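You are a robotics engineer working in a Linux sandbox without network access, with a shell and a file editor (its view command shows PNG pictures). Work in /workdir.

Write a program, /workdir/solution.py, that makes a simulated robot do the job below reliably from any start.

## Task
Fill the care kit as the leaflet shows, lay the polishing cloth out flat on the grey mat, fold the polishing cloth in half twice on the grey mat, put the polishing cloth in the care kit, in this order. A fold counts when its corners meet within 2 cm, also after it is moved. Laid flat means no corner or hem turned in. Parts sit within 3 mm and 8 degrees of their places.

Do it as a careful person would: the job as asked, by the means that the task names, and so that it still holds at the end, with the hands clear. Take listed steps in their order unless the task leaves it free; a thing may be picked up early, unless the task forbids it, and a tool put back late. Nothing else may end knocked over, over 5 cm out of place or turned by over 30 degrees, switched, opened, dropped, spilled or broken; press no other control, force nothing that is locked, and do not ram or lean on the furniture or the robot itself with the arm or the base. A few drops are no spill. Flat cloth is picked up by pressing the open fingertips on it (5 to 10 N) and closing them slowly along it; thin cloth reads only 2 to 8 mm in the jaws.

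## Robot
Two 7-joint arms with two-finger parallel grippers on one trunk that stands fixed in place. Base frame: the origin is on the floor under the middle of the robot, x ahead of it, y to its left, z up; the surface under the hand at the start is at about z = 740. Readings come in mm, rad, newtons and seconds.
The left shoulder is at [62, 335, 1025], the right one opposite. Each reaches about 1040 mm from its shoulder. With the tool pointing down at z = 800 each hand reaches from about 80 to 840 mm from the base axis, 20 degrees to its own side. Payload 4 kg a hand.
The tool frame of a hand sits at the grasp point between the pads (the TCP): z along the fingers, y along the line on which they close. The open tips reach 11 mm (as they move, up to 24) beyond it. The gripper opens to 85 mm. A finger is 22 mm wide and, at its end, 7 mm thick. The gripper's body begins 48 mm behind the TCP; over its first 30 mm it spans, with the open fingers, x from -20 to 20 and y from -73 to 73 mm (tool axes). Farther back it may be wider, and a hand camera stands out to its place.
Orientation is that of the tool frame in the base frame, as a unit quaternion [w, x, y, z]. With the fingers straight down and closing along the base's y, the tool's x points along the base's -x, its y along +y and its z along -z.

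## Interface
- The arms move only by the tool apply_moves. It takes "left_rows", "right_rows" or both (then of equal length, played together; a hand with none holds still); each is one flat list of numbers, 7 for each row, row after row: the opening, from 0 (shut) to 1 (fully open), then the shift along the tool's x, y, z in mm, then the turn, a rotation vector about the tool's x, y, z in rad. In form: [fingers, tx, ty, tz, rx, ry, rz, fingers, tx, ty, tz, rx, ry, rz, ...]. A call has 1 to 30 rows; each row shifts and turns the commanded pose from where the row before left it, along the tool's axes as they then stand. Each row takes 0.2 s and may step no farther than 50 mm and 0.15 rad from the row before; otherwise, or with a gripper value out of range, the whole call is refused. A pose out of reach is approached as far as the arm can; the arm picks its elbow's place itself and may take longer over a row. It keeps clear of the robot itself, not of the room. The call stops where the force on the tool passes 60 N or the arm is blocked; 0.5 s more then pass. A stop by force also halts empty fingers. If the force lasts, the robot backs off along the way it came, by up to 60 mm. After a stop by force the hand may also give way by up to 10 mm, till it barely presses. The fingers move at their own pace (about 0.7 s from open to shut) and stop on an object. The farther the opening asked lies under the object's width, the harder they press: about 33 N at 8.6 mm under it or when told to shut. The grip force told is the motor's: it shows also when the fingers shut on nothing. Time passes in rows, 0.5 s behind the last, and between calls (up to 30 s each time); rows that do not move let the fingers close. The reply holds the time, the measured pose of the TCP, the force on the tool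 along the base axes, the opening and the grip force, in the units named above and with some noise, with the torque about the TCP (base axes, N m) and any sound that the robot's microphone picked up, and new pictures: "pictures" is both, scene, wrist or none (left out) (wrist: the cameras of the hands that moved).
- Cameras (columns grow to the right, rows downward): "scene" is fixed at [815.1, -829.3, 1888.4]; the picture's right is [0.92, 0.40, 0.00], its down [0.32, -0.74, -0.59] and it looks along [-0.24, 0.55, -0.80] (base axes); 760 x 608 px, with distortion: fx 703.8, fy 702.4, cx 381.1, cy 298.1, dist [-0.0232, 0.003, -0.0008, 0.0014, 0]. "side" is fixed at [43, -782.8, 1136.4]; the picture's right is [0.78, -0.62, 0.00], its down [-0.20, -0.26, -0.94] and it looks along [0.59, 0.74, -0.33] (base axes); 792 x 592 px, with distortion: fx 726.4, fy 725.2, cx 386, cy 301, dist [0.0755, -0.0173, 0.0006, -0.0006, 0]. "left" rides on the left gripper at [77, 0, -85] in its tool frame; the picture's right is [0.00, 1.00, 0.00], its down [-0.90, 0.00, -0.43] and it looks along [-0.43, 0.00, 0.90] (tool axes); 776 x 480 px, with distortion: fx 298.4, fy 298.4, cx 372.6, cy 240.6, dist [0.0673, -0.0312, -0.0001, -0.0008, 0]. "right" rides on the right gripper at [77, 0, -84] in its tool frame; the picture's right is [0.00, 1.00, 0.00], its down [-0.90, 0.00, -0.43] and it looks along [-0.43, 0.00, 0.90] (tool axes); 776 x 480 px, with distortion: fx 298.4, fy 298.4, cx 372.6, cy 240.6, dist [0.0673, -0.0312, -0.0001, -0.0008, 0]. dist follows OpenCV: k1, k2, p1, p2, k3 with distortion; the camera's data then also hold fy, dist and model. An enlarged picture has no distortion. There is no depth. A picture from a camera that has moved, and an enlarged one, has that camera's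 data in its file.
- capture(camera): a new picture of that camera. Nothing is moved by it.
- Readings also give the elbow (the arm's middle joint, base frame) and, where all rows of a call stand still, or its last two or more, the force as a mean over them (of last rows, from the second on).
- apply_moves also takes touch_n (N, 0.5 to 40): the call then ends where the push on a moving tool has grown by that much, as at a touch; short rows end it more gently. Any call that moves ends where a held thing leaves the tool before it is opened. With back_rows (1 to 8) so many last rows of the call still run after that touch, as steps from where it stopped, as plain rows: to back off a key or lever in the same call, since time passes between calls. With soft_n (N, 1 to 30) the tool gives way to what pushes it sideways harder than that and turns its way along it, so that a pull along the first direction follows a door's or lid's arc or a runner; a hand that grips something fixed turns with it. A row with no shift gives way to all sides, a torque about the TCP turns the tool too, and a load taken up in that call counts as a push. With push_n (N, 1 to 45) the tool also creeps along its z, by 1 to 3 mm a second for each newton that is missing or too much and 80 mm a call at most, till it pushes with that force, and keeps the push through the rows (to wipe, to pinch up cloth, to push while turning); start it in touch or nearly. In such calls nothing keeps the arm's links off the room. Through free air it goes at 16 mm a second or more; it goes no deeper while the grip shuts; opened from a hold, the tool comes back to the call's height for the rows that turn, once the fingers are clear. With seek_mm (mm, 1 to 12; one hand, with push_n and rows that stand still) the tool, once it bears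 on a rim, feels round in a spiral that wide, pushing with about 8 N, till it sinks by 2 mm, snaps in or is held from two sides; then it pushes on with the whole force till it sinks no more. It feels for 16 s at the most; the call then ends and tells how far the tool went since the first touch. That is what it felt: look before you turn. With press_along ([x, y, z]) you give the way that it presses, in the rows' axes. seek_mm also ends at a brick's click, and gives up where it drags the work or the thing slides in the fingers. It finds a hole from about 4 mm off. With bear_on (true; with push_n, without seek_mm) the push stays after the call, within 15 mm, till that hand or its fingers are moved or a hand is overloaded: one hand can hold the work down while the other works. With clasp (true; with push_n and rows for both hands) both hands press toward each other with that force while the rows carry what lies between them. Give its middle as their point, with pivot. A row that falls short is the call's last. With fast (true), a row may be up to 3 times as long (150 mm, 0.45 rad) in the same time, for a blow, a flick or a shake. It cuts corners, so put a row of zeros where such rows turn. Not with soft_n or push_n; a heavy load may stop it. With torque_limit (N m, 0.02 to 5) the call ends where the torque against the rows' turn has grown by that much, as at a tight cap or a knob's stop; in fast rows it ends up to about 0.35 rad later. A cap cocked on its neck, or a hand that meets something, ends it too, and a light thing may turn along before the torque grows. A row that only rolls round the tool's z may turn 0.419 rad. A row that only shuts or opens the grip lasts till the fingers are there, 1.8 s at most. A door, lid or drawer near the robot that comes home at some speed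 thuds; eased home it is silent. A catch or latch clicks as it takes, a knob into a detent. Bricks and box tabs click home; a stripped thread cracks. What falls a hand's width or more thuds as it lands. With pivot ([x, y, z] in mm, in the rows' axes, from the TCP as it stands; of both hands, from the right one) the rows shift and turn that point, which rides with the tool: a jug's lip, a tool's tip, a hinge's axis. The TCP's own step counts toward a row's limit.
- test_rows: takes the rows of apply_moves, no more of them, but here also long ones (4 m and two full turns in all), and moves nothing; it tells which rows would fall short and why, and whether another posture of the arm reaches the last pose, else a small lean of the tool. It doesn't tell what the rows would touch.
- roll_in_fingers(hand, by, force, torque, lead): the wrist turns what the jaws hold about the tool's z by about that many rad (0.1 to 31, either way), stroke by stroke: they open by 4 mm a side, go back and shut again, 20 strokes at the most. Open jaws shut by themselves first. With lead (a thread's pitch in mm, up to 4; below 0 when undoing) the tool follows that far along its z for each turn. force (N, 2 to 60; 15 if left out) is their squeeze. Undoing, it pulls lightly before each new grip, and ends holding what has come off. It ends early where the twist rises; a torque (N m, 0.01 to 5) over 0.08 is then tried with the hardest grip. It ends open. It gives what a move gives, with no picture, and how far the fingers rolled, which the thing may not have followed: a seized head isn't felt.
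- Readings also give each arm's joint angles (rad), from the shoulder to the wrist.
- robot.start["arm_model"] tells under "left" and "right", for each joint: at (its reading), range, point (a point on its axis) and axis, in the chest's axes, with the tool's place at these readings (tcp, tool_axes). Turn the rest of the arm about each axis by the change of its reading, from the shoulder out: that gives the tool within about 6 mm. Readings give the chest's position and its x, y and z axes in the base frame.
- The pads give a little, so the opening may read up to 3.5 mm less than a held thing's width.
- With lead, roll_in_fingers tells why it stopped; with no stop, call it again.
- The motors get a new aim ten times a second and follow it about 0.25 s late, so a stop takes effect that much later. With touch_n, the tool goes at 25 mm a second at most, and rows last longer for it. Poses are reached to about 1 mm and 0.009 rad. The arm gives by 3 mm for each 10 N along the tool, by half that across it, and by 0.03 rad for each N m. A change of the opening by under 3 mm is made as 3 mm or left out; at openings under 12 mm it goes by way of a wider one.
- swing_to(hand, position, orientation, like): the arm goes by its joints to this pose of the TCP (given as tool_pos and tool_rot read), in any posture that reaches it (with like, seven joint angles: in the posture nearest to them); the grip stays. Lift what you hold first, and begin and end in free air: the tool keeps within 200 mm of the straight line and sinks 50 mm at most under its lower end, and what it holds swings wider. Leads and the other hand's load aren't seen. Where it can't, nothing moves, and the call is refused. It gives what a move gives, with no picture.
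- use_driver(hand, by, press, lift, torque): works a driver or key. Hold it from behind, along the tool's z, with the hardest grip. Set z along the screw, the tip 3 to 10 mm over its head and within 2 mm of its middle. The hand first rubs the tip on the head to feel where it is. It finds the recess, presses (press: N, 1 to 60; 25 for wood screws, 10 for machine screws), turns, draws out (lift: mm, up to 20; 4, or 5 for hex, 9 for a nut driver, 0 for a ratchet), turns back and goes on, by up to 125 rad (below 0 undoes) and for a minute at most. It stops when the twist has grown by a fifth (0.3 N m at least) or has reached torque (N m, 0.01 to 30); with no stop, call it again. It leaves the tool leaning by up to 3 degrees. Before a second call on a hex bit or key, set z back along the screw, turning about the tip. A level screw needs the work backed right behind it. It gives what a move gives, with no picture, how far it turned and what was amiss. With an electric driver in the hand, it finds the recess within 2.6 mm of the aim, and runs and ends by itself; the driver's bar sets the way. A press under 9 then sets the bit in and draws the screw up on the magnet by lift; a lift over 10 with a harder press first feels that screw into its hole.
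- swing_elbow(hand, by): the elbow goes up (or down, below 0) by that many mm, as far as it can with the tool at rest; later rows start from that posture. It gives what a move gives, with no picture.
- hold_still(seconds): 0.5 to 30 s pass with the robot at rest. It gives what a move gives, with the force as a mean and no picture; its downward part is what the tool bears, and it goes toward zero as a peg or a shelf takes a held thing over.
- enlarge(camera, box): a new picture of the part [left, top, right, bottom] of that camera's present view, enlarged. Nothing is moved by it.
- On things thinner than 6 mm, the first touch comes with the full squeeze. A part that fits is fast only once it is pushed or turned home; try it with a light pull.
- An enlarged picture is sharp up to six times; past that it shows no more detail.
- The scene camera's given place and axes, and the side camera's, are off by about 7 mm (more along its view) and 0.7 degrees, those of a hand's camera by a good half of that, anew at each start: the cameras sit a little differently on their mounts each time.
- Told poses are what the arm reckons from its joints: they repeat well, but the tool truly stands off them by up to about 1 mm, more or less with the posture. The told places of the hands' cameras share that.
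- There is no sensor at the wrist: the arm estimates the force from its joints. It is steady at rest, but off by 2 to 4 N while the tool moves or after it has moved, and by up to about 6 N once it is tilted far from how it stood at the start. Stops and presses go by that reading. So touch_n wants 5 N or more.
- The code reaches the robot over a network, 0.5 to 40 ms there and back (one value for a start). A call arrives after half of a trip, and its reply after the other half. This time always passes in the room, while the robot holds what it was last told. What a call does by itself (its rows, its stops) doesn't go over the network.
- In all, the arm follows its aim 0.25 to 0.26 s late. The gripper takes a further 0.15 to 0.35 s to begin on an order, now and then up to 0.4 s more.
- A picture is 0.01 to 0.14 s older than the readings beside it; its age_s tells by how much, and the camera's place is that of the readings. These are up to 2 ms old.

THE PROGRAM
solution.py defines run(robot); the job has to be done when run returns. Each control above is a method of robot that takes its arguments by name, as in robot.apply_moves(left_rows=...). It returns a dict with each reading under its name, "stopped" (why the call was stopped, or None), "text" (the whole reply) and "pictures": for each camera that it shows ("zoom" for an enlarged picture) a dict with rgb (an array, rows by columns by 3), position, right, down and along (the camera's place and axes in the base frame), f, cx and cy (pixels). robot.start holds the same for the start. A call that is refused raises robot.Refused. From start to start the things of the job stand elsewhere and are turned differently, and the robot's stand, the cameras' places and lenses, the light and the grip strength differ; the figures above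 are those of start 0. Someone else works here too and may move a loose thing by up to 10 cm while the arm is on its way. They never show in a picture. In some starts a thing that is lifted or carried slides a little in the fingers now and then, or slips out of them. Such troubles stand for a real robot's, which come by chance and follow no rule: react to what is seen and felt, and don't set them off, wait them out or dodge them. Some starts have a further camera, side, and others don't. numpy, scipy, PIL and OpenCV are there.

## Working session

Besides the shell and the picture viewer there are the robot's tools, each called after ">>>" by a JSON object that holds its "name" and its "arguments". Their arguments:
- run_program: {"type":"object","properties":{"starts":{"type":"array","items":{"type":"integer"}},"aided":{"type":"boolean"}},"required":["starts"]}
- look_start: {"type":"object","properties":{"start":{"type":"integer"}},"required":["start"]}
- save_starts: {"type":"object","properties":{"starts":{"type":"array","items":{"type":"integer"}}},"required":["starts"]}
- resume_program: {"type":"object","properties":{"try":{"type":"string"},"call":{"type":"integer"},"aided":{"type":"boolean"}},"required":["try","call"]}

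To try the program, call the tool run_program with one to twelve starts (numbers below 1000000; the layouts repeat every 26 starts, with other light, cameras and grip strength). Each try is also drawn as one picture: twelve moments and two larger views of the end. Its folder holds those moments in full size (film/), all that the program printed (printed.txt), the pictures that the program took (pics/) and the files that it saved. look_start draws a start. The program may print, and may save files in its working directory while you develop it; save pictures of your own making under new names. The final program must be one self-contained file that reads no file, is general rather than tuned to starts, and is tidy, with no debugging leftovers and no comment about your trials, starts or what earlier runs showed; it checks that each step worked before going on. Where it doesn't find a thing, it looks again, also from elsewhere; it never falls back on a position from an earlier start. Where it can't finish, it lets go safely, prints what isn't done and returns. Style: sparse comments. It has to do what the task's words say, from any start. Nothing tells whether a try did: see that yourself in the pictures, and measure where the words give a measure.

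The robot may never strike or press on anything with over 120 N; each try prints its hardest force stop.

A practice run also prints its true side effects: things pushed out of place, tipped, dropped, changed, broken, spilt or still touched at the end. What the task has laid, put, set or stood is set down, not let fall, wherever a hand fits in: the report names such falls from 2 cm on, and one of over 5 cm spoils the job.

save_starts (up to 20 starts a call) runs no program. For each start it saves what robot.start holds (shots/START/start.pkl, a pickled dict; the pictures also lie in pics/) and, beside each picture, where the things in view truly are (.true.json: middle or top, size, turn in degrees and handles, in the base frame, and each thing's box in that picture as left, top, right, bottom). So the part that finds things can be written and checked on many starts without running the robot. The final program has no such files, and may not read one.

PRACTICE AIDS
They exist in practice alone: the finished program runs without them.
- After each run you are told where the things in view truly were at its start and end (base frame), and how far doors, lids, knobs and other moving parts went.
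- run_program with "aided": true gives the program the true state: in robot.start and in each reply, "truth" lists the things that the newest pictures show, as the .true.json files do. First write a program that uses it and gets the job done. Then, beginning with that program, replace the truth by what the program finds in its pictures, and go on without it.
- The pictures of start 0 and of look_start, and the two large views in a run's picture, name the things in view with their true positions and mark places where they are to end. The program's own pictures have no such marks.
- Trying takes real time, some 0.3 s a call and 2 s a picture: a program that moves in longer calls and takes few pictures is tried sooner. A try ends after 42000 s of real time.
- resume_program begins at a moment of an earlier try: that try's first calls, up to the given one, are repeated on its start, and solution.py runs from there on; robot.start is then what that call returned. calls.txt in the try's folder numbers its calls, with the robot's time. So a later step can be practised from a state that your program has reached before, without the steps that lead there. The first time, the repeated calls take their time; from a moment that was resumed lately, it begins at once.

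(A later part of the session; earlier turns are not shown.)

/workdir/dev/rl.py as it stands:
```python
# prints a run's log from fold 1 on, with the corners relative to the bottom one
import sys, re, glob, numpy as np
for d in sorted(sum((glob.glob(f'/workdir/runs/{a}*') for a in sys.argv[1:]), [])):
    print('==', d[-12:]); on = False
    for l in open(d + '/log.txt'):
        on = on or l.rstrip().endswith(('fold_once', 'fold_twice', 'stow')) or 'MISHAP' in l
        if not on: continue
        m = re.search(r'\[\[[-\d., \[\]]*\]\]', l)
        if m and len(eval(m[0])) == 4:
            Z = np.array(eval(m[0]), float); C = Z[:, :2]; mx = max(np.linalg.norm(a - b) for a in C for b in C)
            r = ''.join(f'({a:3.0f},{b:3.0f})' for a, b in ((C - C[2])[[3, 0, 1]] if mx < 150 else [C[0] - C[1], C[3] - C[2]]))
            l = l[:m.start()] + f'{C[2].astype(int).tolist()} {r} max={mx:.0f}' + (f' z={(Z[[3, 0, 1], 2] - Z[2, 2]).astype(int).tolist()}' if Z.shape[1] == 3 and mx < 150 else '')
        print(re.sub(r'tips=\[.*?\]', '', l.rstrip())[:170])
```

```bash
cd /workdir; python dev/rl.py 087 | grep -v "tow \|pinch\|shut\|free\|took\|seated\|inhand\|saw \|survey"
```

```text
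== 087_start573
[93] t=286.7 fold_once
    lean 32 l=1.9/39 r=1.9/40 [852, -141] ( -3,261)( -1,258) max=400
  [100] see A=0.485 L=[299, 149, 302, 143]  T [850, 53] (  0,  3)(  1, -2) max=301
   reached 2 True
    {'lift': 1.0, 'z': 2}
[100] t=323.8 fold_twice
    bare 0.00 l=3.6/10 r=1.7/40 [850, 53] (  0,  3)( -2,  4) max=251
    tail [708. 128.   5.] l=3.6/9 r=1.7/40 [712, 118] ( -1,  3)( -6,  6) max=153
    down l=3.6/9 r=1.7/39 [711, 121] ( -5,  6)(-50,  3)(-49,  0) max=50 z=[5, 9, 8]
    open l=55.9/0 r=56.9/0 [711, 121] ( -6,  6)(-13,  0)(-21, -3) max=21 z=[6, 25, 12]
    ironed l=85.2/0 r=84.7/0 [710, 124] ( -5,  7)(  7,  2)(-14, -4) max=22 z=[2, 4, 9]
      F [[0.3, 0.0, 0.0], [0.0, 1.6, -0.4]]
  [112] see A=0.249 L=[149, 149, 154, 140]  T [710, 124] ( -5,  7)(  4,  2)(-14, -4) max=19
   reached 3 True
[112] t=356.0 stow
  [124] see A=0.261 L=[143, 144, 148, 146]  T [674, -231] ( -5, -1)( 11, -7)( -3,-19) max=19
   reached 4 True
END 128 T [674, -231] ( -5, -1)( 11, -7)( -3,-19) max=19
== 087_start574
   MISHAP Slipped('the right hand lost its hold')
[15] t=59.6 insert blue r az=52 lean=25 room=99
[27] t=89.8 shift red l az=-7 lean=20 room=34
    <31> stopped in row 4 (left hand): the force on the tool changed by as much as was asked; the commanded pose now lies on the row's line, as far along as the tool got
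[35] t=111.2 insert red r az=54 lean=25 room=72
[47] t=140.2 shift black l az=-2 lean=20 room=99
    <49> stopped in row 12 (left hand): the held thing left the tool; the commanded pose is now the measured one
   MISHAP Slipped('the left hand lost its hold')
[50] t=150.7 search black
[56] t=167.2 insert black r az=52 lean=25 room=92
    <61> stopped in row 7 (right hand): the force on the tool changed by as much as was asked; the commanded pose now lies on the row's line, as far along as the tool got
    <63> the right tool went since the first touch: [-4.7, 2.4, -9.3] stopped in row 8 (right hand): it sank and bears again, or is held from two sides; the commanded pos
    <67> stopped in row 4 (right hand): the force on the tool changed by as much as was asked; the commanded pose now lies on the row's line, as far along as the tool got
[71] t=208.2 insert black r az=52 lean=25 room=95
[79] t=224.2 insert black r az=52 lean=25 room=21
[91] t=256.0 shift green l az=1 lean=20 room=99
    <95> stopped in row 4 (left hand): the force on the tool changed by as much as was asked; the commanded pose now lies on the row's line, as far along as the tool got
[99] t=275.3 insert green r az=55 lean=25 room=99
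    <104> stopped in row 7 (right hand): the force on the tool changed by as much as was asked; the commanded pose now lies on the row's line, as far along as the tool go
[109] t=302.0 put_away
  [111] see A=0.410 L=[145, 341, 54, 296]  T [785, -22] ( 21, 89)(-75,228) max=345
[111] t=311.6 flatten
[111] t=311.6 stroke
  [113] see A=0.465 L=[156, 343, 56, 283]  T [800, -37] ( 16, 81)(-97,262) max=347
    slant 0 {'left': 57.61891112694598, 'right': 84.62037494590008} l=85.2/0 r=84.8/0 [800, -37] ( 16, 81)(-97,262) max=347
[113] t=319.2 spread
    hung l=2.4/5 r=2.0/25 [402, -102] ( 22,255)( 14,205) max=256
    half 1.5 4.6 l=3.2/7 r=2.0/24 [401, -105] ( 12,263)( 17,207) max=263
  [122] see A=0.913 L=[287, 289, 291, 285]  T [806, -147] (  4,295)(  0,288) max=418
[122] t=342.0 tug
[122] t=342.0 stroke
  [124] see A=0.939 L=[289, 289, 297, 292]  T [812, -153] ( 12,293)(  5,296) max=421
[124] t=349.5 tug
[124] t=349.5 stroke
  [126] see A=0.949 L=[295, 296, 297, 291]  T [812, -152] (  6,301)(  4,294) max=423
   reached 1 True
[126] t=355.8 fold_once
    lean 26 l=2.4/5 r=2.4/3 [813, -136] (  6,260)(  4,258) max=399
  [133] see A=0.478 L=[296, 148, 299, 143]  T [803, 48] (  0,  2)( -2,  4) max=303
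   reached 2 True
    {'lift': 0.0, 'z': 4.5}
[133] t=389.5 fold_twice
    bare 0.00 l=4.8/5 r=7.6/10 [803, 48] (  0,  2)( -3,  6) max=255
    tail [708. 108.  -1.] l=4.0/3 r=7.6/10 [710, 100] ( -1,  2)( -5,  5) max=155
    down l=4.0/4 r=7.6/10 [707, 106] ( -5,  4)(-48,  0)(-48, -2) max=48 z=[4, 9, 6]
    open l=56.0/0 r=56.0/0 [706, 107] ( -4,  5)(  1,  2)(-23, -1) max=24 z=[2, 15, 12]
    ironed l=85.2/0 r=85.2/0 [706, 107] ( -4,  5)(  9,  0)(-10, -3) max=19 z=[2, 2, 7]
      F [[2.1, 1.1, -0.3], [-1.3, -2.9, -1.8]]
  [146] see A=0.246 L=[150, 145, 149, 138]  T [706, 107] ( -4,  5)(  8,  0)(-10, -3) max=18
   reached 3 True
[146] t=429.1 stow
  [158] see A=0.262 L=[141, 146, 145, 148]  T [626, -252] ( -3,  1)( 15, -7)( -2,-14) max=20
   reached 4 True
END 162 T [626, -252] ( -3,  1)( 15, -7)( -2,-14) max=20
== 087_start576
[86] t=244.2 fold_once
    lean 20 l=2.0/24 r=2.0/25 [750, -87] (  0,262)(  1,260) max=401
  [92] see A=0.481 L=[299, 147, 301, 143]  T [751, 102] ( -1,  4)( -2,  1) max=302
   reached 2 True
    {'lift': 1.0, 'z': 2}
[92] t=263.5 fold_twice
    bare 0.00 l=2.9/24 r=1.6/25 [751, 102] (  0,  3)( -4,  5) max=253
    tail [677. 154.   0.] l=2.9/23 r=1.6/24 [679, 147] (  0,  2)( -8,  5) max=156
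    down l=2.9/23 r=1.6/24 [679, 148] ( -7,  6)(-48,  6)(-47,  4) max=48 z=[4, 11, 8]
    open l=56.3/0 r=56.0/0 [679, 148] ( -7,  6)(-25,  3)(-33, -1) max=33 z=[3, 13, 8]
    ironed l=84.8/0 r=85.1/0 [679, 148] ( -7,  6)( 13, -4)(  2, -7) max=22 z=[3, 2, 8]
      F [[-0.4, -0.1, 0.5], [0.4, 3.5, 1.1]]
  [105] see A=0.248 L=[154, 145, 147, 135]  T [679, 148] ( -7,  6)( 12, -4)(  2, -7) max=21
   reached 3 True
[105] t=301.0 stow
  [117] see A=0.263 L=[144, 146, 144, 147]  T [575, -198] ( -7, -4)( 16, -9)(  7,-16) max=24
   reached 4 False
   reached 3 False
[117] t=329.3 flatten
[117] t=329.3 shake_out
[120] t=336.7 trail
  [125] see A=0.364 L=[120, 266, 83, 253]  T [498, 6] (  1,-179)( 43,-132) max=266
[128] t=361.6 trail
  [133] see A=0.375 L=[168, 264, 72, 238]  T [516, 121] (-37,-90)( 25,-185) max=255
[136] t=389.6 trail
  [141] see A=0.440 L=[114, 247, 120, 224]  T [621, 84] (-10,-88)(-78, 14) max=243
[141] t=406.6 spread
    hung l=2.3/24 r=2.0/25 [809, -21] (-59,-35)(-74,  9) max=226
    half -41.30438265138149 3.1 l=2.3/25 r=2.0/25 [809, -24] (-58,-45)(-75,  8) max=234
  [149] see A=0.355 L=[141, 301, 104, 212]  T [556, -30] ( 72,-30)(-80,-15) max=260
   reached 1 False
[149] t=429.1 flatten
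    slant -37.277855080309635 {'left': 126.2121923996556, 'right': 71.27959216217938} l=85.1/0 r=85.1/0 [556, -30] ( 72,-30)(-80,-15) max=260
[149] t=429.1 spread
    hung l=3.2/8 r=2.0/25 [430, 196] ( -5,-32)(-92,-65) max=191
    half 21.5 0.8 l=3.2/8 r=2.0/25 [441, 198] (  7,-34)(-112,-82) max=232
  [166] see A=0.296 L=[138, 283, 24, 261]  T [639, 30] ( 80,-56)(-29,-114) max=239
   reached 1 False
[166] t=459.6 flatten
    slant 0 {'left': 98.54433518659022, 'right': 34.96522867371984} l=85.1/0 r=85.1/0 [639, 30] ( 80,-56)(-29,-114) max=239
[166] t=459.6 spread
    hung l=2.9/7 r=2.0/25 [329, 73] ( 23,-39)( 12,-137) max=215
    half 11.5 3.5 l=3.2/8 r=2.0/25 [339, 68] ( 31,-30)(  2,-123) max=216
  [179] see A=0.340 L=[151, 276, 40, 294]  T [646, 44] ( 98,  4)( 51,-141) max=266
   reached 1 False
[179] t=486.8 flatten
    slant -37.277855080309635 {'left': 106.89916481669354, 'right': 37.07784008081305} l=85.1/0 r=85.1/0 [646, 44] ( 98,  4)( 51,-141) max=266
[179] t=486.8 spread
    hung l=2.0/8 r=7.6/5 [389, 240] (-90,-72)(-73,-115) max=198
    half 21.5 1.6 l=2.0/8 r=2.0/25 [402, 223] (-76,-81)(-97,-121) max=251
  [196] see A=0.650 L=[257, 285, 268, 135]  T [608, 16] (-238,-53)(-72,-156) max=316
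   reached 1 False
[196] t=518.9 flatten
[196] t=518.9 shake_out
[199] t=532.1 trail
  [204] see A=0.391 L=[150, 262, 68, 223]  T [623, 74] ( 15,187)(-112, 82) max=188
[207] t=561.5 trail
  [212] see A=0.312 L=[102, 232, 82, 271]  T [580, 127] (  6,256)(-46,190) max=256
[212] t=577.8 spread
    hung l=2.9/6 r=2.3/25 [801, 37] (-40,239)(-75,183) max=246
    half -35.01115323736313 4.1 l=2.9/7 r=2.9/25 [799, 39] (-41,243)(-72,183) max=249
  [221] see A=0.315 L=[106, 292, 85, 225]  T [587, 44] (-42,262)(-119,187) max=265
   reached 1 False
[221] t=605.0 flatten
[221] t=605.0 stroke
  [223] see A=0.330 L=[58, 297, 160, 231]  T [611, 32] (-21,269)(-124,199) max=270
    slant 40 {'left': 111.23764540710846, 'right': 150.2583960245782} l=84.8/0 r=85.1/0 [611, 32] (-21,269)(-124,199) max=270
[223] t=611.3 spread
    hung l=2.0/25 r=1.3/25 [380, 22] (-159,182)(-96, 11) max=242
    half -3.7486064766260654 5.1 l=2.0/25 r=1.3/25 [392, 26] (-161,185)(-109,  8) max=245
  [231] see A=0.248 L=[80, 241, 96, 231]  T [607, 184] (-150,196)(-82, 65) max=247
   reached 1 False
END 231 T [607, 184] (-150,196)(-82, 65) max=247
== 087_start579
   MISHAP Slipped('the right hand lost its hold')
[28] t=96.0 insert red r az=43 lean=25 room=45
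[39] t=126.8 insert black r az=48 lean=25 room=99
[51] t=161.1 shift green l az=-11 lean=20 room=99
    <55> stopped in row 4 (left hand): the force on the tool changed by as much as was asked; the commanded pose now lies on the row's line, as far along as the tool got
[59] t=180.5 insert green r az=52 lean=25 room=99
[68] t=203.0 put_away
  [69] see A=0.427 L=[343, 57, 300, 142]  T [635, -151] ( 52, 73)( 25,239) max=344
[69] t=208.4 flatten
[69] t=208.4 stroke
  [71] see A=0.493 L=[345, 60, 289, 170]  T [642, -172] ( 46, 64)( 17,280) max=346
    slant 0 {'left': 62.70231565869423, 'right': 87.0858312685208} l=85.1/0 r=85.1/0 [642, -172] ( 46, 64)( 17,280) max=346
[71] t=215.1 spread
    hung l=2.0/24 r=2.0/24 [309, -152] ( 29,269)( -2,186) max=271
    half 4.0 3.6 l=2.0/24 r=2.0/24 [309, -160] ( 32,273)( -2,203) max=275
  [81] see A=0.947 L=[289, 292, 294, 293]  T [703, -214] (  7,295)(  0,293) max=417
   reached 1 True
[81] t=238.3 fold_once
    lean 10 l=2.0/24 r=2.0/24 [706, -196] (  4,256)( -1,256) max=395
  [87] see A=0.491 L=[299, 146, 302, 147]  T [701, 33] (  5, -3)( -1, -4) max=301
   reached 2 True
    {'lift': 1.0, 'z': 2}
[87] t=257.5 fold_twice
    bare 0.00 l=5.2/3 r=5.6/3 [701, 33] ( -1, -3)( -1, -4) max=255
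    tail [633.  60.  -2.] l=2.9/24 r=2.9/24 [634, 55] (  0, -1)( -3, -3) max=162
    down l=2.9/24 r=2.9/24 [634, 55] ( -2, -2)(-48,  0)(-48,  1) max=48 z=[4, 11, 6]
    open l=56.3/0 r=56.3/0 [637, 54] ( -1, -2)(-28,  3)(-38,  6) max=38 z=[4, 18, 11]
    ironed l=85.1/1 r=84.8/0 [637, 54] (  0, -1)(  8,  2)( 20,  2) max=20 z=[0, 1, 11]
      F [[-1.8, 0.4, -0.9], [1.3, 2.0, 2.3]]
  [100] see A=0.255 L=[136, 150, 133, 173]  T [637, 54] (  0, -1)(  6, 25)(  2, 18) max=27
   reached 3 False
   reached 2 False
[100] t=296.4 flatten
[100] t=296.4 shake_out
[103] t=310.4 trail
  [109] see A=0.257 L=[130, 148, 134, 152]  T [410, -4] (  9,  0)(124,-25)( 79,-48) max=126
[112] t=348.3 trail
  [117] see A=0.310 L=[89, 255, 88, 210]  T [490, 254] (-53,  5)(  3,-46) max=193
[117] t=365.7 spread
    hung l=6.5/9 r=2.0/24 [705, 125] ( -8, 20)( -3,-31) max=238
    half -35.23121506139776 4.4 l=6.8/11 r=2.3/23 [705, 128] (-10, 13)( -5,-29) max=234
  [128] see A=0.396 L=[87, 288, 133, 265]  T [453, 130] ( 12,-19)( -5,-33) max=274
   reached 1 False
[128] t=395.2 flatten
    slant -40.0 {'left': 110.8208324480589, 'right': 75.25775446514359} l=85.1/0 r=84.8/0 [453, 130] ( 12,-19)( -5,-33) max=274
[128] t=395.2 spread
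    hung l=3.2/5 r=2.9/24 [420, 168] ( 11,-19)(-29, 16) max=194
    half 1.5 5.4 l=3.6/5 r=3.2/24 [420, 169] ( 11,-17)(-28, 18) max=199
  [137] see A=0.451 L=[121, 282, 143, 305]  T [725, -11] (-23,-30)(-57,-20) max=306
   reached 1 False
[137] t=417.0 flatten
    slant 0 {'left': 85.10465984570999, 'right': 73.84787749554292} l=84.8/0 r=85.1/0 [725, -11] (-23,-30)(-57,-20) max=306
[137] t=417.0 spread
    hung l=2.0/24 r=2.0/24 [299, 52] (  3, -7)(-34,-31) max=206
    half 9.0 3.0 l=2.0/24 r=2.3/23 [300, 66] (  3, -9)(-34,-33) max=235
  [149] see A=0.460 L=[128, 290, 138, 313]  T [694, 94] ( -6,-44)(-28,-54) max=313
   reached 1 False
[149] t=443.9 flatten
    slant -40.0 {'left': 88.77095833719339, 'right': 73.63742564358222} l=85.1/0 r=85.1/0 [694, 94] ( -6,-44)(-28,-54) max=313
[149] t=443.9 spread
    hung l=2.9/3 r=2.9/24 [415, 182] (  0, -9)(-33,  2) max=200
    half 11.5 3.0 l=4.0/6 r=2.9/24 [426, 194] (  0,-10)(-32,  0) max=233
  [162] see A=0.462 L=[129, 292, 138, 303]  T [714, -2] (-25,-31)(-55,-24) max=303
   reached 1 False
[162] t=470.2 flatten
    slant 0 {'left': 87.73911014283334, 'right': 79.2816273108173} l=85.1/0 r=85.1/0 [714, -2] (-25,-31)(-55,-24) max=303
[162] t=470.2 spread
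    hung l=2.3/8 r=3.2/7 [294, 46] (  2, -1)(-17,-17) max=195
    half 11.5 3.7 l=2.9/10 r=3.2/8 [295, 59] (  2, -3)( 45,-100) max=225
  [175] see A=0.486 L=[190, 209, 138, 319]  T [677, 105] ( -2,-39)(-124,-164) max=318
   reached 1 False
[175] t=496.1 flatten
    slant 40 {'left': 70.85380895455037, 'right': 72.89161290925405} l=85.1/0 r=84.8/0 [677, 105] ( -2,-39)(-124,-164) max=318
[175] t=496.1 spread
    hung l=2.0/24 r=2.9/24 [285, -69] (  4, -7)( 42,-128) max=207
    half 14.0 3.1 l=2.0/24 r=2.9/24 [272, -55] (  3, -6)( 66,-137) max=244
  [189] see A=0.510 L=[153, 224, 137, 319]  T [520, 189] ( 22,-39)(-26,-243) max=317
   reached 1 False
[189] t=523.0 flatten
[189] t=523.0 shake_out
[192] t=531.9 trail
  [197] see A=0.374 L=[62, 316, 8, 297]  T [520, 15] (-32,250)(-85, 67) max=289
[200] t=562.7 trail
  [205] see A=0.461 L=[77, 334, 179, 238]  T [552, 120] (169, 45)(-36,113) max=314
[205] t=580.5 spread
    hung l=2.3/24 r=2.0/24 [742, 48] ( 43,122)(-24, 69) max=274
    half -11.552022532981425 4.0 l=2.3/24 r=2.0/24 [728, 46] ( 22,134)(-11, 78) max=288
  [215] see A=0.483 L=[206, 357, 25, 277]  T [579, 50] (151,139)(-118,113) max=351
   reached 1 False
[215] t=609.3 flatten
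[215] t=609.3 stroke
  [217] see A=0.492 L=[215, 372, 238, 97]  T [590, 43] (170,157)(-138,109) max=360
    slant -40.0 {'left': 95.6717543355087, 'right': 49.700469465463094} l=85.1/0 r=85.1/0 [590, 43] (170,157)(-138,109) max=360
[217] t=616.2 spread
    hung l=7.2/13 r=7.6/9 [356, 130] (112,132)( 44, 57) max=176
    half 20.748662228545243 1.5 l=7.2/12 r=7.2/9 [347, 122] (139,171)( 47, 81) max=220
  [236] see A=0.715 L=[280, 177, 269, 274]  T [454, 6] (151,195)( 33,118) max=335
   reached 1 False
END 236 T [454, 6] (151,195)( 33,118) max=335
== 087_start580
[97] t=272.7 fold_once
    lean 28 l=2.9/3 r=2.5/4 [807, -88] ( -5,263)( -5,259) max=401
  [103] see A=0.492 L=[299, 149, 302, 146]  T [801, 109] (  3,  2)( -1, -4) max=302
   reached 2 True
    {'lift': 0.0, 'z': 4.5}
[103] t=298.5 fold_twice
    bare 0.00 l=4.3/4 r=2.5/31 [801, 109] (  2,  7)( -2, -3) max=255
    tail [710. 162.  -1.] l=2.9/31 r=2.5/31 [710, 157] (  0,  8)( -1, -3) max=153
    down l=2.9/31 r=2.5/31 [710, 160] ( -1, -3)(-48,  2)(-48, -5) max=48 z=[3, 8, 10]
    open l=56.2/0 r=56.5/0 [710, 160] ( -1, -2)( -9,  4)(-16, -3) max=16 z=[2, 18, 11]
    ironed l=85.3/0 r=85.0/0 [710, 160] ( -1, -2)( 14,  5)(  6, -3) max=17 z=[1, 3, 4]
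      F [[1.3, -0.2, 1.4], [0.0, -0.7, -2.8]]
  [116] see A=0.247 L=[149, 148, 136, 151]  T [710, 160] ( -1, -2)( 14,  5)(  6, -3) max=17
   reached 3 True
[116] t=342.2 stow
  [128] see A=0.256 L=[154, 146, 135, 152]  T [642, -213] ( -1, -6)( 17, -1)(  8,-10) max=19
< truncated lines 267-339 >
[94] t=272.1 fold_once
    lean 18 l=1.9/19 r=2.6/7 [713, -34] ( -5,258)( -6,259) max=397
  [100] see A=0.488 L=[300, 146, 302, 145]  T [702, 179] (  1,  0)( -1, -2) max=302
   reached 2 True
    {'lift': 0.0, 'z': 4.5}
[100] t=300.4 fold_twice
    bare 0.00 l=3.8/6 r=2.9/4 [702, 179] (  0,  1)( -6,  5) max=254
    tail [626. 209.   2.] l=3.5/5 r=1.6/40 [628, 201] (  0,  1)( -7,  5) max=156
    down l=3.5/5 r=1.6/39 [628, 201] ( -7,  5)(-49,  6)(-49,  5) max=49 z=[3, 10, 7]
    open l=56.3/0 r=56.0/0 [628, 201] ( -7,  6)(-60,  3)(-50,  0) max=60 z=[3, 8, 9]
    ironed l=85.1/0 r=85.1/0 [628, 201] ( -5,  5)( 11,  6)( 14,  1) max=19 z=[2, 0, 2]
      F [[0.0, -0.7, 1.8], [0.0, 2.0, 2.1]]
  [113] see A=0.247 L=[142, 147, 142, 141]  T [628, 201] ( -5,  5)( 12,  6)( 10,  0) max=17
   reached 3 True
[113] t=339.1 stow
  [125] see A=0.268 L=[165, 139, 152, 144]  T [534, -165] ( -5,  0)( 38, 18)( 25,  8) max=47
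   reached 4 False
   reached 3 False
[125] t=367.8 flatten
[125] t=367.8 shake_out
[128] t=381.0 trail
  [133] see A=0.280 L=[67, 210, 150, 214]  T [427, 92] ( 20, 28)( 70,126)( 81,112) max=144
[136] t=405.7 trail
  [141] see A=0.338 L=[91, 313, 81, 243]  T [446, -33] ( 63, 67)( 92,147) max=297
[144] t=436.4 trail
  [149] see A=0.464 L=[33, 328, 104, 349]  T [454, 74] (-65,280)( 44, 92) max=341
[149] t=452.9 spread
    hung l=1.6/40 r=1.9/40 [710, -8] (-51,226)(-24,124) max=320
    half 9.0 4.0 l=1.6/40 r=1.9/39 [710, -20] (-25,229)(-21,139) max=341
  [161] see A=0.391 L=[3, 402, 30, 393]  T [457, -59] (-140,238)( 97,168) max=390
   reached 1 False
[161] t=482.9 flatten
    slant 40 {'left': 33.812920795643876, 'right': 109.61019746868985} l=85.1/0 r=84.8/0 [457, -59] (-140,238)( 97,168) max=390
[161] t=482.9 spread
    hung l=1.9/11 r=2.9/13 [387, -171] (-145,151)( 17, 90) max=257
    half 11.5 3.2 l=2.6/12 r=2.9/12 [380, -162] (-168,171)( 34, 68) max=257
  [174] see A=0.375 L=[31, 353, 234, 283]  T [563, -50] (-190,212)(132,158) max=364
   reached 1 False
[174] t=511.0 flatten
[174] t=511.0 stroke
  [176] see A=0.453 L=[33, 366, 259, 289]  T [577, -65] (-195,218)(119,170) max=379
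    slant 0 {'left': 82.62499135763755, 'right': 47.75798899476749} l=85.1/0 r=85.1/0 [577, -65] (-195,218)(119,170) max=379
[176] t=519.4 spread
   MISHAP Slipped('the right hand lost its hold')
[179] t=536.1 put_down
[180] t=537.4 trail
  [186] see A=0.461 L=[43, 311, 111, 292]  T [477, 244] (  3,-178)( 17,-189) max=331
   reached 1 False
[186] t=556.5 flatten
[186] t=556.5 shake_out
[189] t=570.4 trail
  [194] see A=0.479 L=[186, 147, 228, 202]  T [600, 161] (-13,174)(-127,105) max=249
[197] t=596.0 trail
  [202] see A=0.389 L=[49, 277, 132, 304]  T [528, 182] (-82, 87)(-30,232) max=347
[202] t=612.6 spread
    hung l=2.6/6 r=1.9/40 [709, 78] (-38,120)(-25,220) max=306
    half -7.731160176093397 3.5 l=2.6/7 r=1.9/40 [714, 93] (-20,138)(-30,216) max=329
  [213] see A=0.420 L=[30, 386, 21, 371]  T [560, 90] (110,190)(-132,241) max=395
   reached 1 False
END 213 T [560, 90] (110,190)(-132,241) max=395
== 087_start587
[86] t=253.6 fold_once
    lean 10 l=2.0/40 r=2.0/39 [707, -137] ( -3,261)( -5,257) max=399
  [92] see A=0.492 L=[300, 147, 302, 145]  T [701, 83] (  3,  1)( -2, -3) max=302
   reached 2 True
    {'lift': 1.5, 'z': 0}
[92] t=273.8 fold_twice
    bare 0.00 l=2.4/40 r=1.6/40 [701, 83] ( -1,  2)( -2, -3) max=256
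    tail [632. 108.   2.] l=2.4/40 r=1.6/40 [633, 102] (  0,  1)( -3,  0) max=162
    down l=2.4/40 r=1.6/39 [633, 103] ( -3,  1)(-48,  3)(-48,  2) max=48 z=[3, 11, 8]
    open l=56.0/0 r=56.8/0 [633, 103] ( -3,  2)(-22,  2)(-28, -1) max=28 z=[5, 20, 14]
    ironed l=85.2/0 r=85.2/1 [633, 103] ( -3,  2)( 10, -2)( -7, -2) max=17 z=[2, 1, 10]
      F [[-1.9, 1.4, 3.5], [0.6, 1.9, 3.5]]
  [105] see A=0.254 L=[158, 148, 153, 142]  T [633, 103] ( -3,  2)(  8, -1)( -7, -2) max=15
   reached 3 True
[105] t=312.6 stow
  [117] see A=0.255 L=[157, 138, 141, 138]  T [538, -244] ( -1, -2)( 14, -6)(  0,-11) max=16
   reached 4 True
END 121 T [538, -244] ( -1, -2)( 14, -6)(  0,-11) max=16
== 087_start590
   MISHAP Slipped('the left hand lost its hold')
[84] t=237.9 put_down
[85] t=239.4 trail
  [91] see A=0.415 L=[133, 203, 146, 347]  T [566, 165] (133,-168)( 40,-206) max=337
   reached 1 False
[91] t=256.6 flatten
[91] t=256.6 shake_out
[91] t=256.6 put_down
  [94] see A=0.415 L=[134, 203, 144, 347]  T [566, 165] (133,-168)( 40,-206) max=337
   reached 1 False
[94] t=261.6 flatten
[94] t=261.6 shake_out
[97] t=271.4 trail
  [102] see A=0.291 L=[106, 232, 52, 242]  T [500, 54] ( 59,114)(-18,112)( -1,  1) max=128
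[105] t=296.7 trail
  [110] see A=0.567 L=[149, 316, 144, 250]  T [676, 112] (-16,122)(-129,260) max=343
[110] t=312.9 spread
    hung l=2.1/5 r=1.5/1 [803, 78] (-49,150)(-62,175) max=292
    half 8.850335939680804 3.2 l=2.5/4 r=1.5/37 [778, 82] (-56,169)(-37,190) max=340
  [124] see A=0.484 L=[5, 390, 28, 399]  T [661, 93] (134,228)(-188,210) max=402
   reached 1 False
[124] t=345.4 flatten
[124] t=345.4 stroke
  [126] see A=0.494 L=[5, 402, 235, 291]  T [683, 96] (148,256)(-209,195) max=411
    slant -37.135475339522536 {'left': 119.1733590608647, 'right': 40.04023348099262} l=85.1/0 r=85.1/0 [683, 96] (148,256)(-209,195) max=411
[126] t=352.1 spread
    hung l=2.1/37 r=2.9/11 [453, 260] ( 43,-42)( 28, -4) max=219
    half 6.5 4.7 l=2.1/36 r=2.9/12 [458, 268] ( 39,-38)( 20, 36) max=269
  [137] see A=0.764 L=[288, 294, 207, 264]  T [749, 53] (-150,110)(-224,187) max=388
   reached 1 False
[137] t=375.9 flatten
    slant 0 {'left': 80.3935553406808, 'right': 101.41355096204245} l=85.1/0 r=85.1/0 [749, 53] (-150,110)(-224,187) max=388
[137] t=375.9 spread
    hung l=2.1/14 r=2.1/14 [355, -54] ( 43,244)(  5,190) max=252
    half 1.5 3.5 l=2.1/14 r=2.1/14 [355, -58] ( 16,264)(  5,200) max=264
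  [146] see A=0.953 L=[298, 294, 293, 294]  T [748, -110] (  0,298)(  5,295) max=421
   reached 1 True
[146] t=398.6 fold_once
    lean 20 l=2.1/37 r=6.8/20 [750, -93] (  0,257)(  3,263) max=402
  [152] see A=0.490 L=[302, 148, 300, 149]  T [751, 101] ( -9,  6)( -5, 14) max=311
   reached 2 True
    {'lift': 1.5, 'z': 0}
[152] t=423.0 fold_twice
    bare 0.00 l=6.5/18 r=2.5/37 [751, 101] (  1,  5)( -7, 16) max=266
    <157> stopped in row 17 (left hand): the held thing left the tool; the commanded pose is now the measured one
    bare 0.00 l=2.5/25 r=2.5/36 [751, 101] (  5,  9)( -7, 16) max=263
    tail [692. 148.  -2.] l=2.5/25 r=2.5/37 [691, 130] (  0,  9)(-10, 14) max=173
    down l=2.5/25 r=2.5/37 [691, 130] ( -9, 16)(-45, 21)(-45, 11) max=50 z=[7, 5, 14]
    open l=56.4/0 r=56.4/0 [691, 131] ( -9, 17)(-10, 18)(-35, 11) max=37 z=[3, 22, 6]
    ironed l=85.1/0 r=85.1/1 [692, 132] (-10, 18)( 12, 19)(-18,  9) max=32 z=[2, 2, 7]
      F [[-2.2, 0.6, 4.7], [0.2, -0.6, 6.2]]
  [169] see A=0.250 L=[151, 149, 148, 144]  T [692, 132] (-10, 18)(  8, 20)(-18,  9) max=28
   reached 3 True
[169] t=470.8 stow
  [181] see A=0.248 L=[157, 146, 138, 149]  T [590, -200] (-12,  4)(  6, 12)(-12, -8) max=27
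   reached 4 True
END 185 T [590, -200] (-12,  4)(  6, 12)(-12, -8) max=27
== 087_start591
[100] t=299.1 fold_once
    lean 38 l=2.3/5 r=2.3/3 [826, -41] ( -4,261)( -1,258) max=403
  [108] see A=0.487 L=[299, 150, 298, 147]  T [802, 156] ( -2,  3)( -2, -2) max=302
   reached 2 True
    {'lift': 1.0, 'z': 2}
[108] t=347.9 fold_twice
    bare 0.00 l=3.6/4 r=4.0/3 [802, 156] (  0,  3)( -4,  2) max=252
    tail [715. 205.  -1.] l=3.6/3 r=1.6/24 [713, 199] (  0,  3)( -4,  1) max=154
    down l=3.6/4 r=1.6/25 [713, 200] ( -4,  1)(-43,  5)(-43,  2) max=43 z=[9, 10, 7]
    open l=56.3/0 r=56.0/0 [713, 200] ( -4,  2)(-17,  3)(-28, -1) max=28 z=[7, 10, 11]
    ironed l=85.1/0 r=85.1/0 [715, 197] ( -3,  1)( 27, -5)( 15, -4) max=31 z=[5, 6, 3]
      F [[0.7, -0.5, 2.8], [1.4, 0.2, -0.9]]
  [121] see A=0.244 L=[155, 147, 135, 142]  T [715, 197] ( -3,  1)( 25, -4)( 12, -4) max=28
   reached 3 True
[121] t=389.2 stow
  [133] see A=0.252 L=[157, 144, 129, 145]  T [618, -155] ( -4, -3)( 25,  5)(  9, -3) max=30
   reached 4 True
END 137 T [618, -155] ( -4, -3)( 25,  5)(  9, -3) max=30
== 087_start593
   MISHAP Slipped('the left hand lost its hold')
[31] t=106.9 shift red l az=-7 lean=20 room=93
    <35> stopped in row 4 (left hand): the force on the tool changed by as much as was asked; the commanded pose now lies on the row's line, as far along as the tool got
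[39] t=128.3 insert red r az=49 lean=25 room=99
[51] t=157.2 shift black l az=-8 lean=32 room=99
    <55> stopped in row 4 (left hand): the force on the tool changed by as much as was asked; the commanded pose now lies on the row's line, as far along as the tool got
[60] t=180.7 insert black r az=49 lean=25 room=99
    <65> stopped in row 7 (right hand): the force on the tool changed by as much as was asked; the commanded pose now lies on the row's line, as far along as the tool got
[74] t=213.0 shift green l az=4 lean=20 room=99
    <78> stopped in row 4 (left hand): the force on the tool changed by as much as was asked; the commanded pose now lies on the row's line, as far along as the tool got
[82] t=233.8 insert green r az=49 lean=25 room=99
    <87> stopped in row 6 (right hand): the force on the tool changed by as much as was asked; the commanded pose now lies on the row's line, as far along as the tool got
    <89> the right tool went since the first touch: [-1.5, 1.2, -12.9] stopped in row 8 (right hand): it sank and bears again, or is held from two sides; the commanded po
[93] t=261.1 put_away
  [94] see A=0.413 L=[342, 54, 301, 138]  T [671, -58] ( 60, 67)( 45,235) max=345
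[94] t=266.2 flatten
[94] t=266.2 stroke
  [96] see A=0.480 L=[342, 56, 288, 170]  T [675, -80] ( 53, 59)( 41,278) max=347
    slant 0 {'left': 62.121364379338814, 'right': 86.55161389309245} l=85.1/0 r=85.1/0 [675, -80] ( 53, 59)( 41,278) max=347
[96] t=274.1 spread
    hung l=2.1/8 r=2.1/24 [358, -102] (-31,272)(  3,184) max=274
    half 4.0 5.7 l=2.5/9 r=2.1/24 [359, -109] ( 19,273)(  2,198) max=274
  [106] see A=0.936 L=[286, 289, 295, 292]  T [756, -157] (  8,294)(  0,294) max=418
[106] t=297.9 tug
[106] t=297.9 stroke
  [108] see A=0.950 L=[295, 297, 296, 292]  T [756, -157] ( -1,302)( -2,293) max=424
   reached 1 True
[108] t=304.9 fold_once
    lean 16 l=3.2/3 r=7.2/14 [757, -140] ( -1,262)( -3,260) max=401
  [114] see A=0.481 L=[303, 148, 301, 137]  T [753, 50] ( -2,  2)( -4,  6) max=305
   reached 2 True
    {'lift': 1.5, 'z': 0}
[114] t=329.2 fold_twice
    bare 0.00 l=5.1/4 r=4.4/3 [753, 50] (  0,  2)( -5,  6) max=260
    tail [675. 106.   0.] l=3.2/24 r=2.1/24 [678, 95] (  0,  2)( -7,  5) max=157
    down l=3.2/24 r=2.1/24 [679, 96] ( -7,  4)(-51,  9)(-51,  8) max=52 z=[4, 9, 6]
    open l=56.4/0 r=56.4/0 [678, 96] ( -6,  6)(-65,  8)(-59,  8) max=65 z=[3, 4, 4]
    ironed l=85.1/1 r=85.1/1 [679, 96] ( -6,  7)(-33, 11)(-39,  6) max=39 z=[1, 16, 4]
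      F [[-3.1, 0.8, 4.6], [0.5, 0.8, 3.3]]
  [127] see A=0.221 L=[126, 148, 128, 143]  T [679, 96] ( -6,  7)(-33, 11)(-39,  6) max=39
   reached 3 True
[127] t=366.8 stow
  [139] see A=0.242 L=[158, 142, 117, 147]  T [595, -261] ( -5,  0)( 28, 11)(-46,-24) max=82
   reached 4 False
   reached 3 False
[139] t=396.1 flatten
[139] t=396.1 shake_out
[142] t=408.2 trail
  [147] see A=0.392 L=[250, 143, 136, 253]  T [537, 9] ( 97,-236)(-18,-161) max=320
[150] t=439.4 trail
  [155] see A=0.336 L=[146, 174, 140, 138]  T [532, 29] ( -1, 46)( 45, -4)( 13,-98) max=145
[158] t=466.2 trail
  [163] see A=0.337 L=[32, 301, 123, 264]  T [471, 64] ( 49, 96)( 83,246) max=305
[163] t=482.9 spread
    hung l=2.5/24 r=2.5/24 [716, 25] ( 36,102)( 31,153) max=276
    half -11.426353381502508 3.0 l=2.5/24 r=2.5/24 [724, 28] ( 29,123)( 23,162) max=300
  [175] see A=0.450 L=[56, 355, 20, 354]  T [629, 64] (145,165)(-148,152) max=358
   reached 1 False
[175] t=512.8 flatten
[175] t=512.8 stroke
  [177] see A=0.448 L=[54, 355, 18, 357]  T [649, 65] (143,177)(-158,144) max=362
    slant -40.0 {'left': 124.63642282811105, 'right': 45.74189642533246} l=85.1/0 r=85.1/0 [649, 65] (143,177)(-158,144) max=362
[177] t=519.4 spread
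    hung l=2.5/3 r=2.9/6 [326, 53] (110,116)(148,200) max=249
    half 6.5 3.7 l=3.2/6 r=2.9/6 [306, 57] (132,139)(165,192) max=253
  [188] see A=0.859 L=[281, 284, 278, 249]  T [371, 12] (193,198)(216,170) max=388
   reached 1 False
[188] t=543.7 flatten
    slant 0 {'left': 93.8022784948293, 'right': 75.503464384409} l=84.7/0 r=85.1/0 [371, 12] (193,198)(216,170) max=388
[188] t=543.7 spread
    hung l=2.1/24 r=2.5/7 [349, -133] ( 13,191)( -3,259) max=259
    half 4.0 3.9 l=2.1/24 r=2.9/6 [337, -134] ( 13,207)( -2,261) max=261
  [198] see A=0.903 L=[270, 286, 285, 287]  T [467, -154] (  9,291)( 29,280) max=416
[198] t=567.8 brush
[198] t=567.8 stroke
  [200] see A=0.853 L=[269, 289, 274, 276]  T [451, -114] ( -4,278)(  2,278) max=391
[200] t=577.4 tug
[200] t=577.4 stroke
  [202] see A=0.906 L=[277, 282, 293, 292]  T [452, -113] ( -1,294)( 16,272) max=410
[202] t=585.4 brush
[202] t=585.4 stroke
  [204] see A=0.880 L=[278, 272, 290, 289]  T [452, -111] ( -4,292)( 19,272) max=404
[204] t=594.8 tug
[204] t=594.8 stroke
  [206] see A=0.924 L=[287, 280, 294, 291]  T [455, -111] (  9,295)( 20,277) max=417
[206] t=602.2 tug
[206] t=602.2 stroke
  [208] see A=0.927 L=[283, 292, 292, 288]  T [453, -114] (  6,290)( 14,282) max=417
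[208] t=608.3 tug
[208] t=608.3 stroke
  [210] see A=0.936 L=[289, 286, 294, 291]  T [456, -107] ( 16,293)( 24,281) max=421
   reached 1 False
[210] t=615.7 flatten
    slant 40 {'left': 77.66684983507712, 'right': 79.1547349080089} l=84.7/0 r=85.1/0 [456, -107] ( 16,293)( 24,281) max=421
[210] t=615.7 spread
    hung l=2.5/4 r=2.5/5 [485, -197] (-112,142)(-180,183) max=257
    half 9.0 4.2 l=2.5/4 r=2.9/6 [480, -220] (-137,162)(-178,205) max=271
  [222] see A=0.923 L=[279, 289, 282, 282]  T [553, -184] (-175,227)(-172,225) max=410
   reached 1 False
END 222 T [553, -184] (-175,227)(-172,225) max=410
== 087_start597
[94] t=293.2 fold_once
    lean 28 l=2.4/3 r=2.4/2 [808, -82] (-13,261)(-13,259) max=401
  [100] see A=0.488 L=[299, 149, 299, 145]  T [802, 103] (  0,  2)( -2, -2) max=302
   reached 2 True
    {'lift': 1.0, 'z': 2}
[100] t=323.1 fold_twice
    bare 0.00 l=3.2/24 r=3.6/4 [802, 103] (  2,  8)( -4,  1) max=254
    tail [708. 158.  -0.] l=3.2/24 r=2.4/24 [711, 154] (  0,  8)( -6,  1) max=153
    down l=3.2/24 r=2.4/23 [708, 159] ( -3,  1)(-47,  0)(-47, -8) max=48 z=[4, 10, 12]
    open l=55.6/0 r=55.9/0 [708, 160] ( -3,  2)(-30,  3)(-44, -8) max=45 z=[3, 14, 13]
    ironed l=85.2/0 r=85.2/0 [709, 160] ( -2,  1)( 20, -4)( 14,-28) max=33 z=[3, 1, 0]
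      F [[-0.1, 1.4, 1.7], [0.5, -2.2, -1.0]]
  [113] see A=0.244 L=[153, 141, 144, 141]  T [709, 160] ( -2,  1)( 18, -2)(  3,-21) max=24
   reached 3 True
[113] t=365.4 stow
  [125] see A=0.261 L=[156, 145, 147, 139]  T [625, -183] ( -1, -3)( 21, -2)( 13,-28) max=31
   reached 4 True
END 129 T [625, -183] ( -1, -3)( 21, -2)( 13,-28) max=31
```

```bash
cd /workdir; ls -la --time-style=full-iso runs/087*/log.txt runs/087*/film.png | awk '{print $7, $9}'; python dev/rl.py 087_start581 | grep -A22 "fold_once" | grep -v "tow \|pinch\|shut\|free" | head -24
```

```text
00:00:00.000000000 runs/087_start573/film.png
01:21:01.111991990 runs/087_start573/log.txt
00:00:00.000000000 runs/087_start574/film.png
01:22:17.955988539 runs/087_start574/log.txt
00:00:00.000000000 runs/087_start576/film.png
02:23:12.143374981 runs/087_start576/log.txt
00:00:00.000000000 runs/087_start579/film.png
02:28:51.222022922 runs/087_start579/log.txt
00:00:00.000000000 runs/087_start580/film.png
01:20:31.139993336 runs/087_start580/log.txt
00:00:00.000000000 runs/087_start581/film.png
02:17:03.512556056 runs/087_start581/log.txt
00:00:00.000000000 runs/087_start586/film.png
02:16:21.159842890 runs/087_start586/log.txt
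00:00:00.000000000 runs/087_start587/film.png
01:18:58.291997506 runs/087_start587/log.txt
00:00:00.000000000 runs/087_start590/film.png
01:46:59.651921998 runs/087_start590/log.txt
00:00:00.000000000 runs/087_start591/film.png
01:23:27.795985403 runs/087_start591/log.txt
00:00:00.000000000 runs/087_start593/film.png
02:07:34.347866549 runs/087_start593/log.txt
00:00:00.000000000 runs/087_start597/film.png
01:20:59.847992047 runs/087_start597/log.txt
[92] t=286.9 fold_once
    lean 10 l=2.0/35 r=2.5/7 [753, -186] ( -4,262)( -3,256) max=400
  [98] see A=0.496 L=[303, 151, 301, 146]  T [751, 3] ( -1,  4)( -2, -1) max=303
   reached 2 True
    {'lift': 1.5, 'z': 0}
[98] t=312.0 fold_twice
    bare 0.00 l=2.5/36 r=6.8/12 [750, 3] (  1,  4)( -4,  3) max=256
    tail [683.  36.  -3.] l=2.5/35 r=2.0/36 [684, 29] (  0,  4)( -5,  2) max=168
    down l=2.5/36 r=2.0/36 [682, 33] ( -4,  2)(-47,  7)(-47,  3) max=48 z=[5, 8, 7]
    open l=56.0/0 r=56.0/0 [682, 33] ( -4,  3)(  6,  2)(-52,  6) max=58 z=[3, 11, 9]
    ironed l=85.2/1 r=85.2/0 [682, 33] ( -4,  4)( 19, -4)(-14,  4) max=34 z=[4, 1, 13]
      F [[-3.2, -1.1, 3.0], [-1.3, 1.0, 3.3]]
  [111] see A=0.253 L=[157, 144, 142, 142]  T [682, 33] ( -4,  4)( 17, -3)(-13,  3) max=31
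   reached 3 True
[111] t=351.0 stow
```

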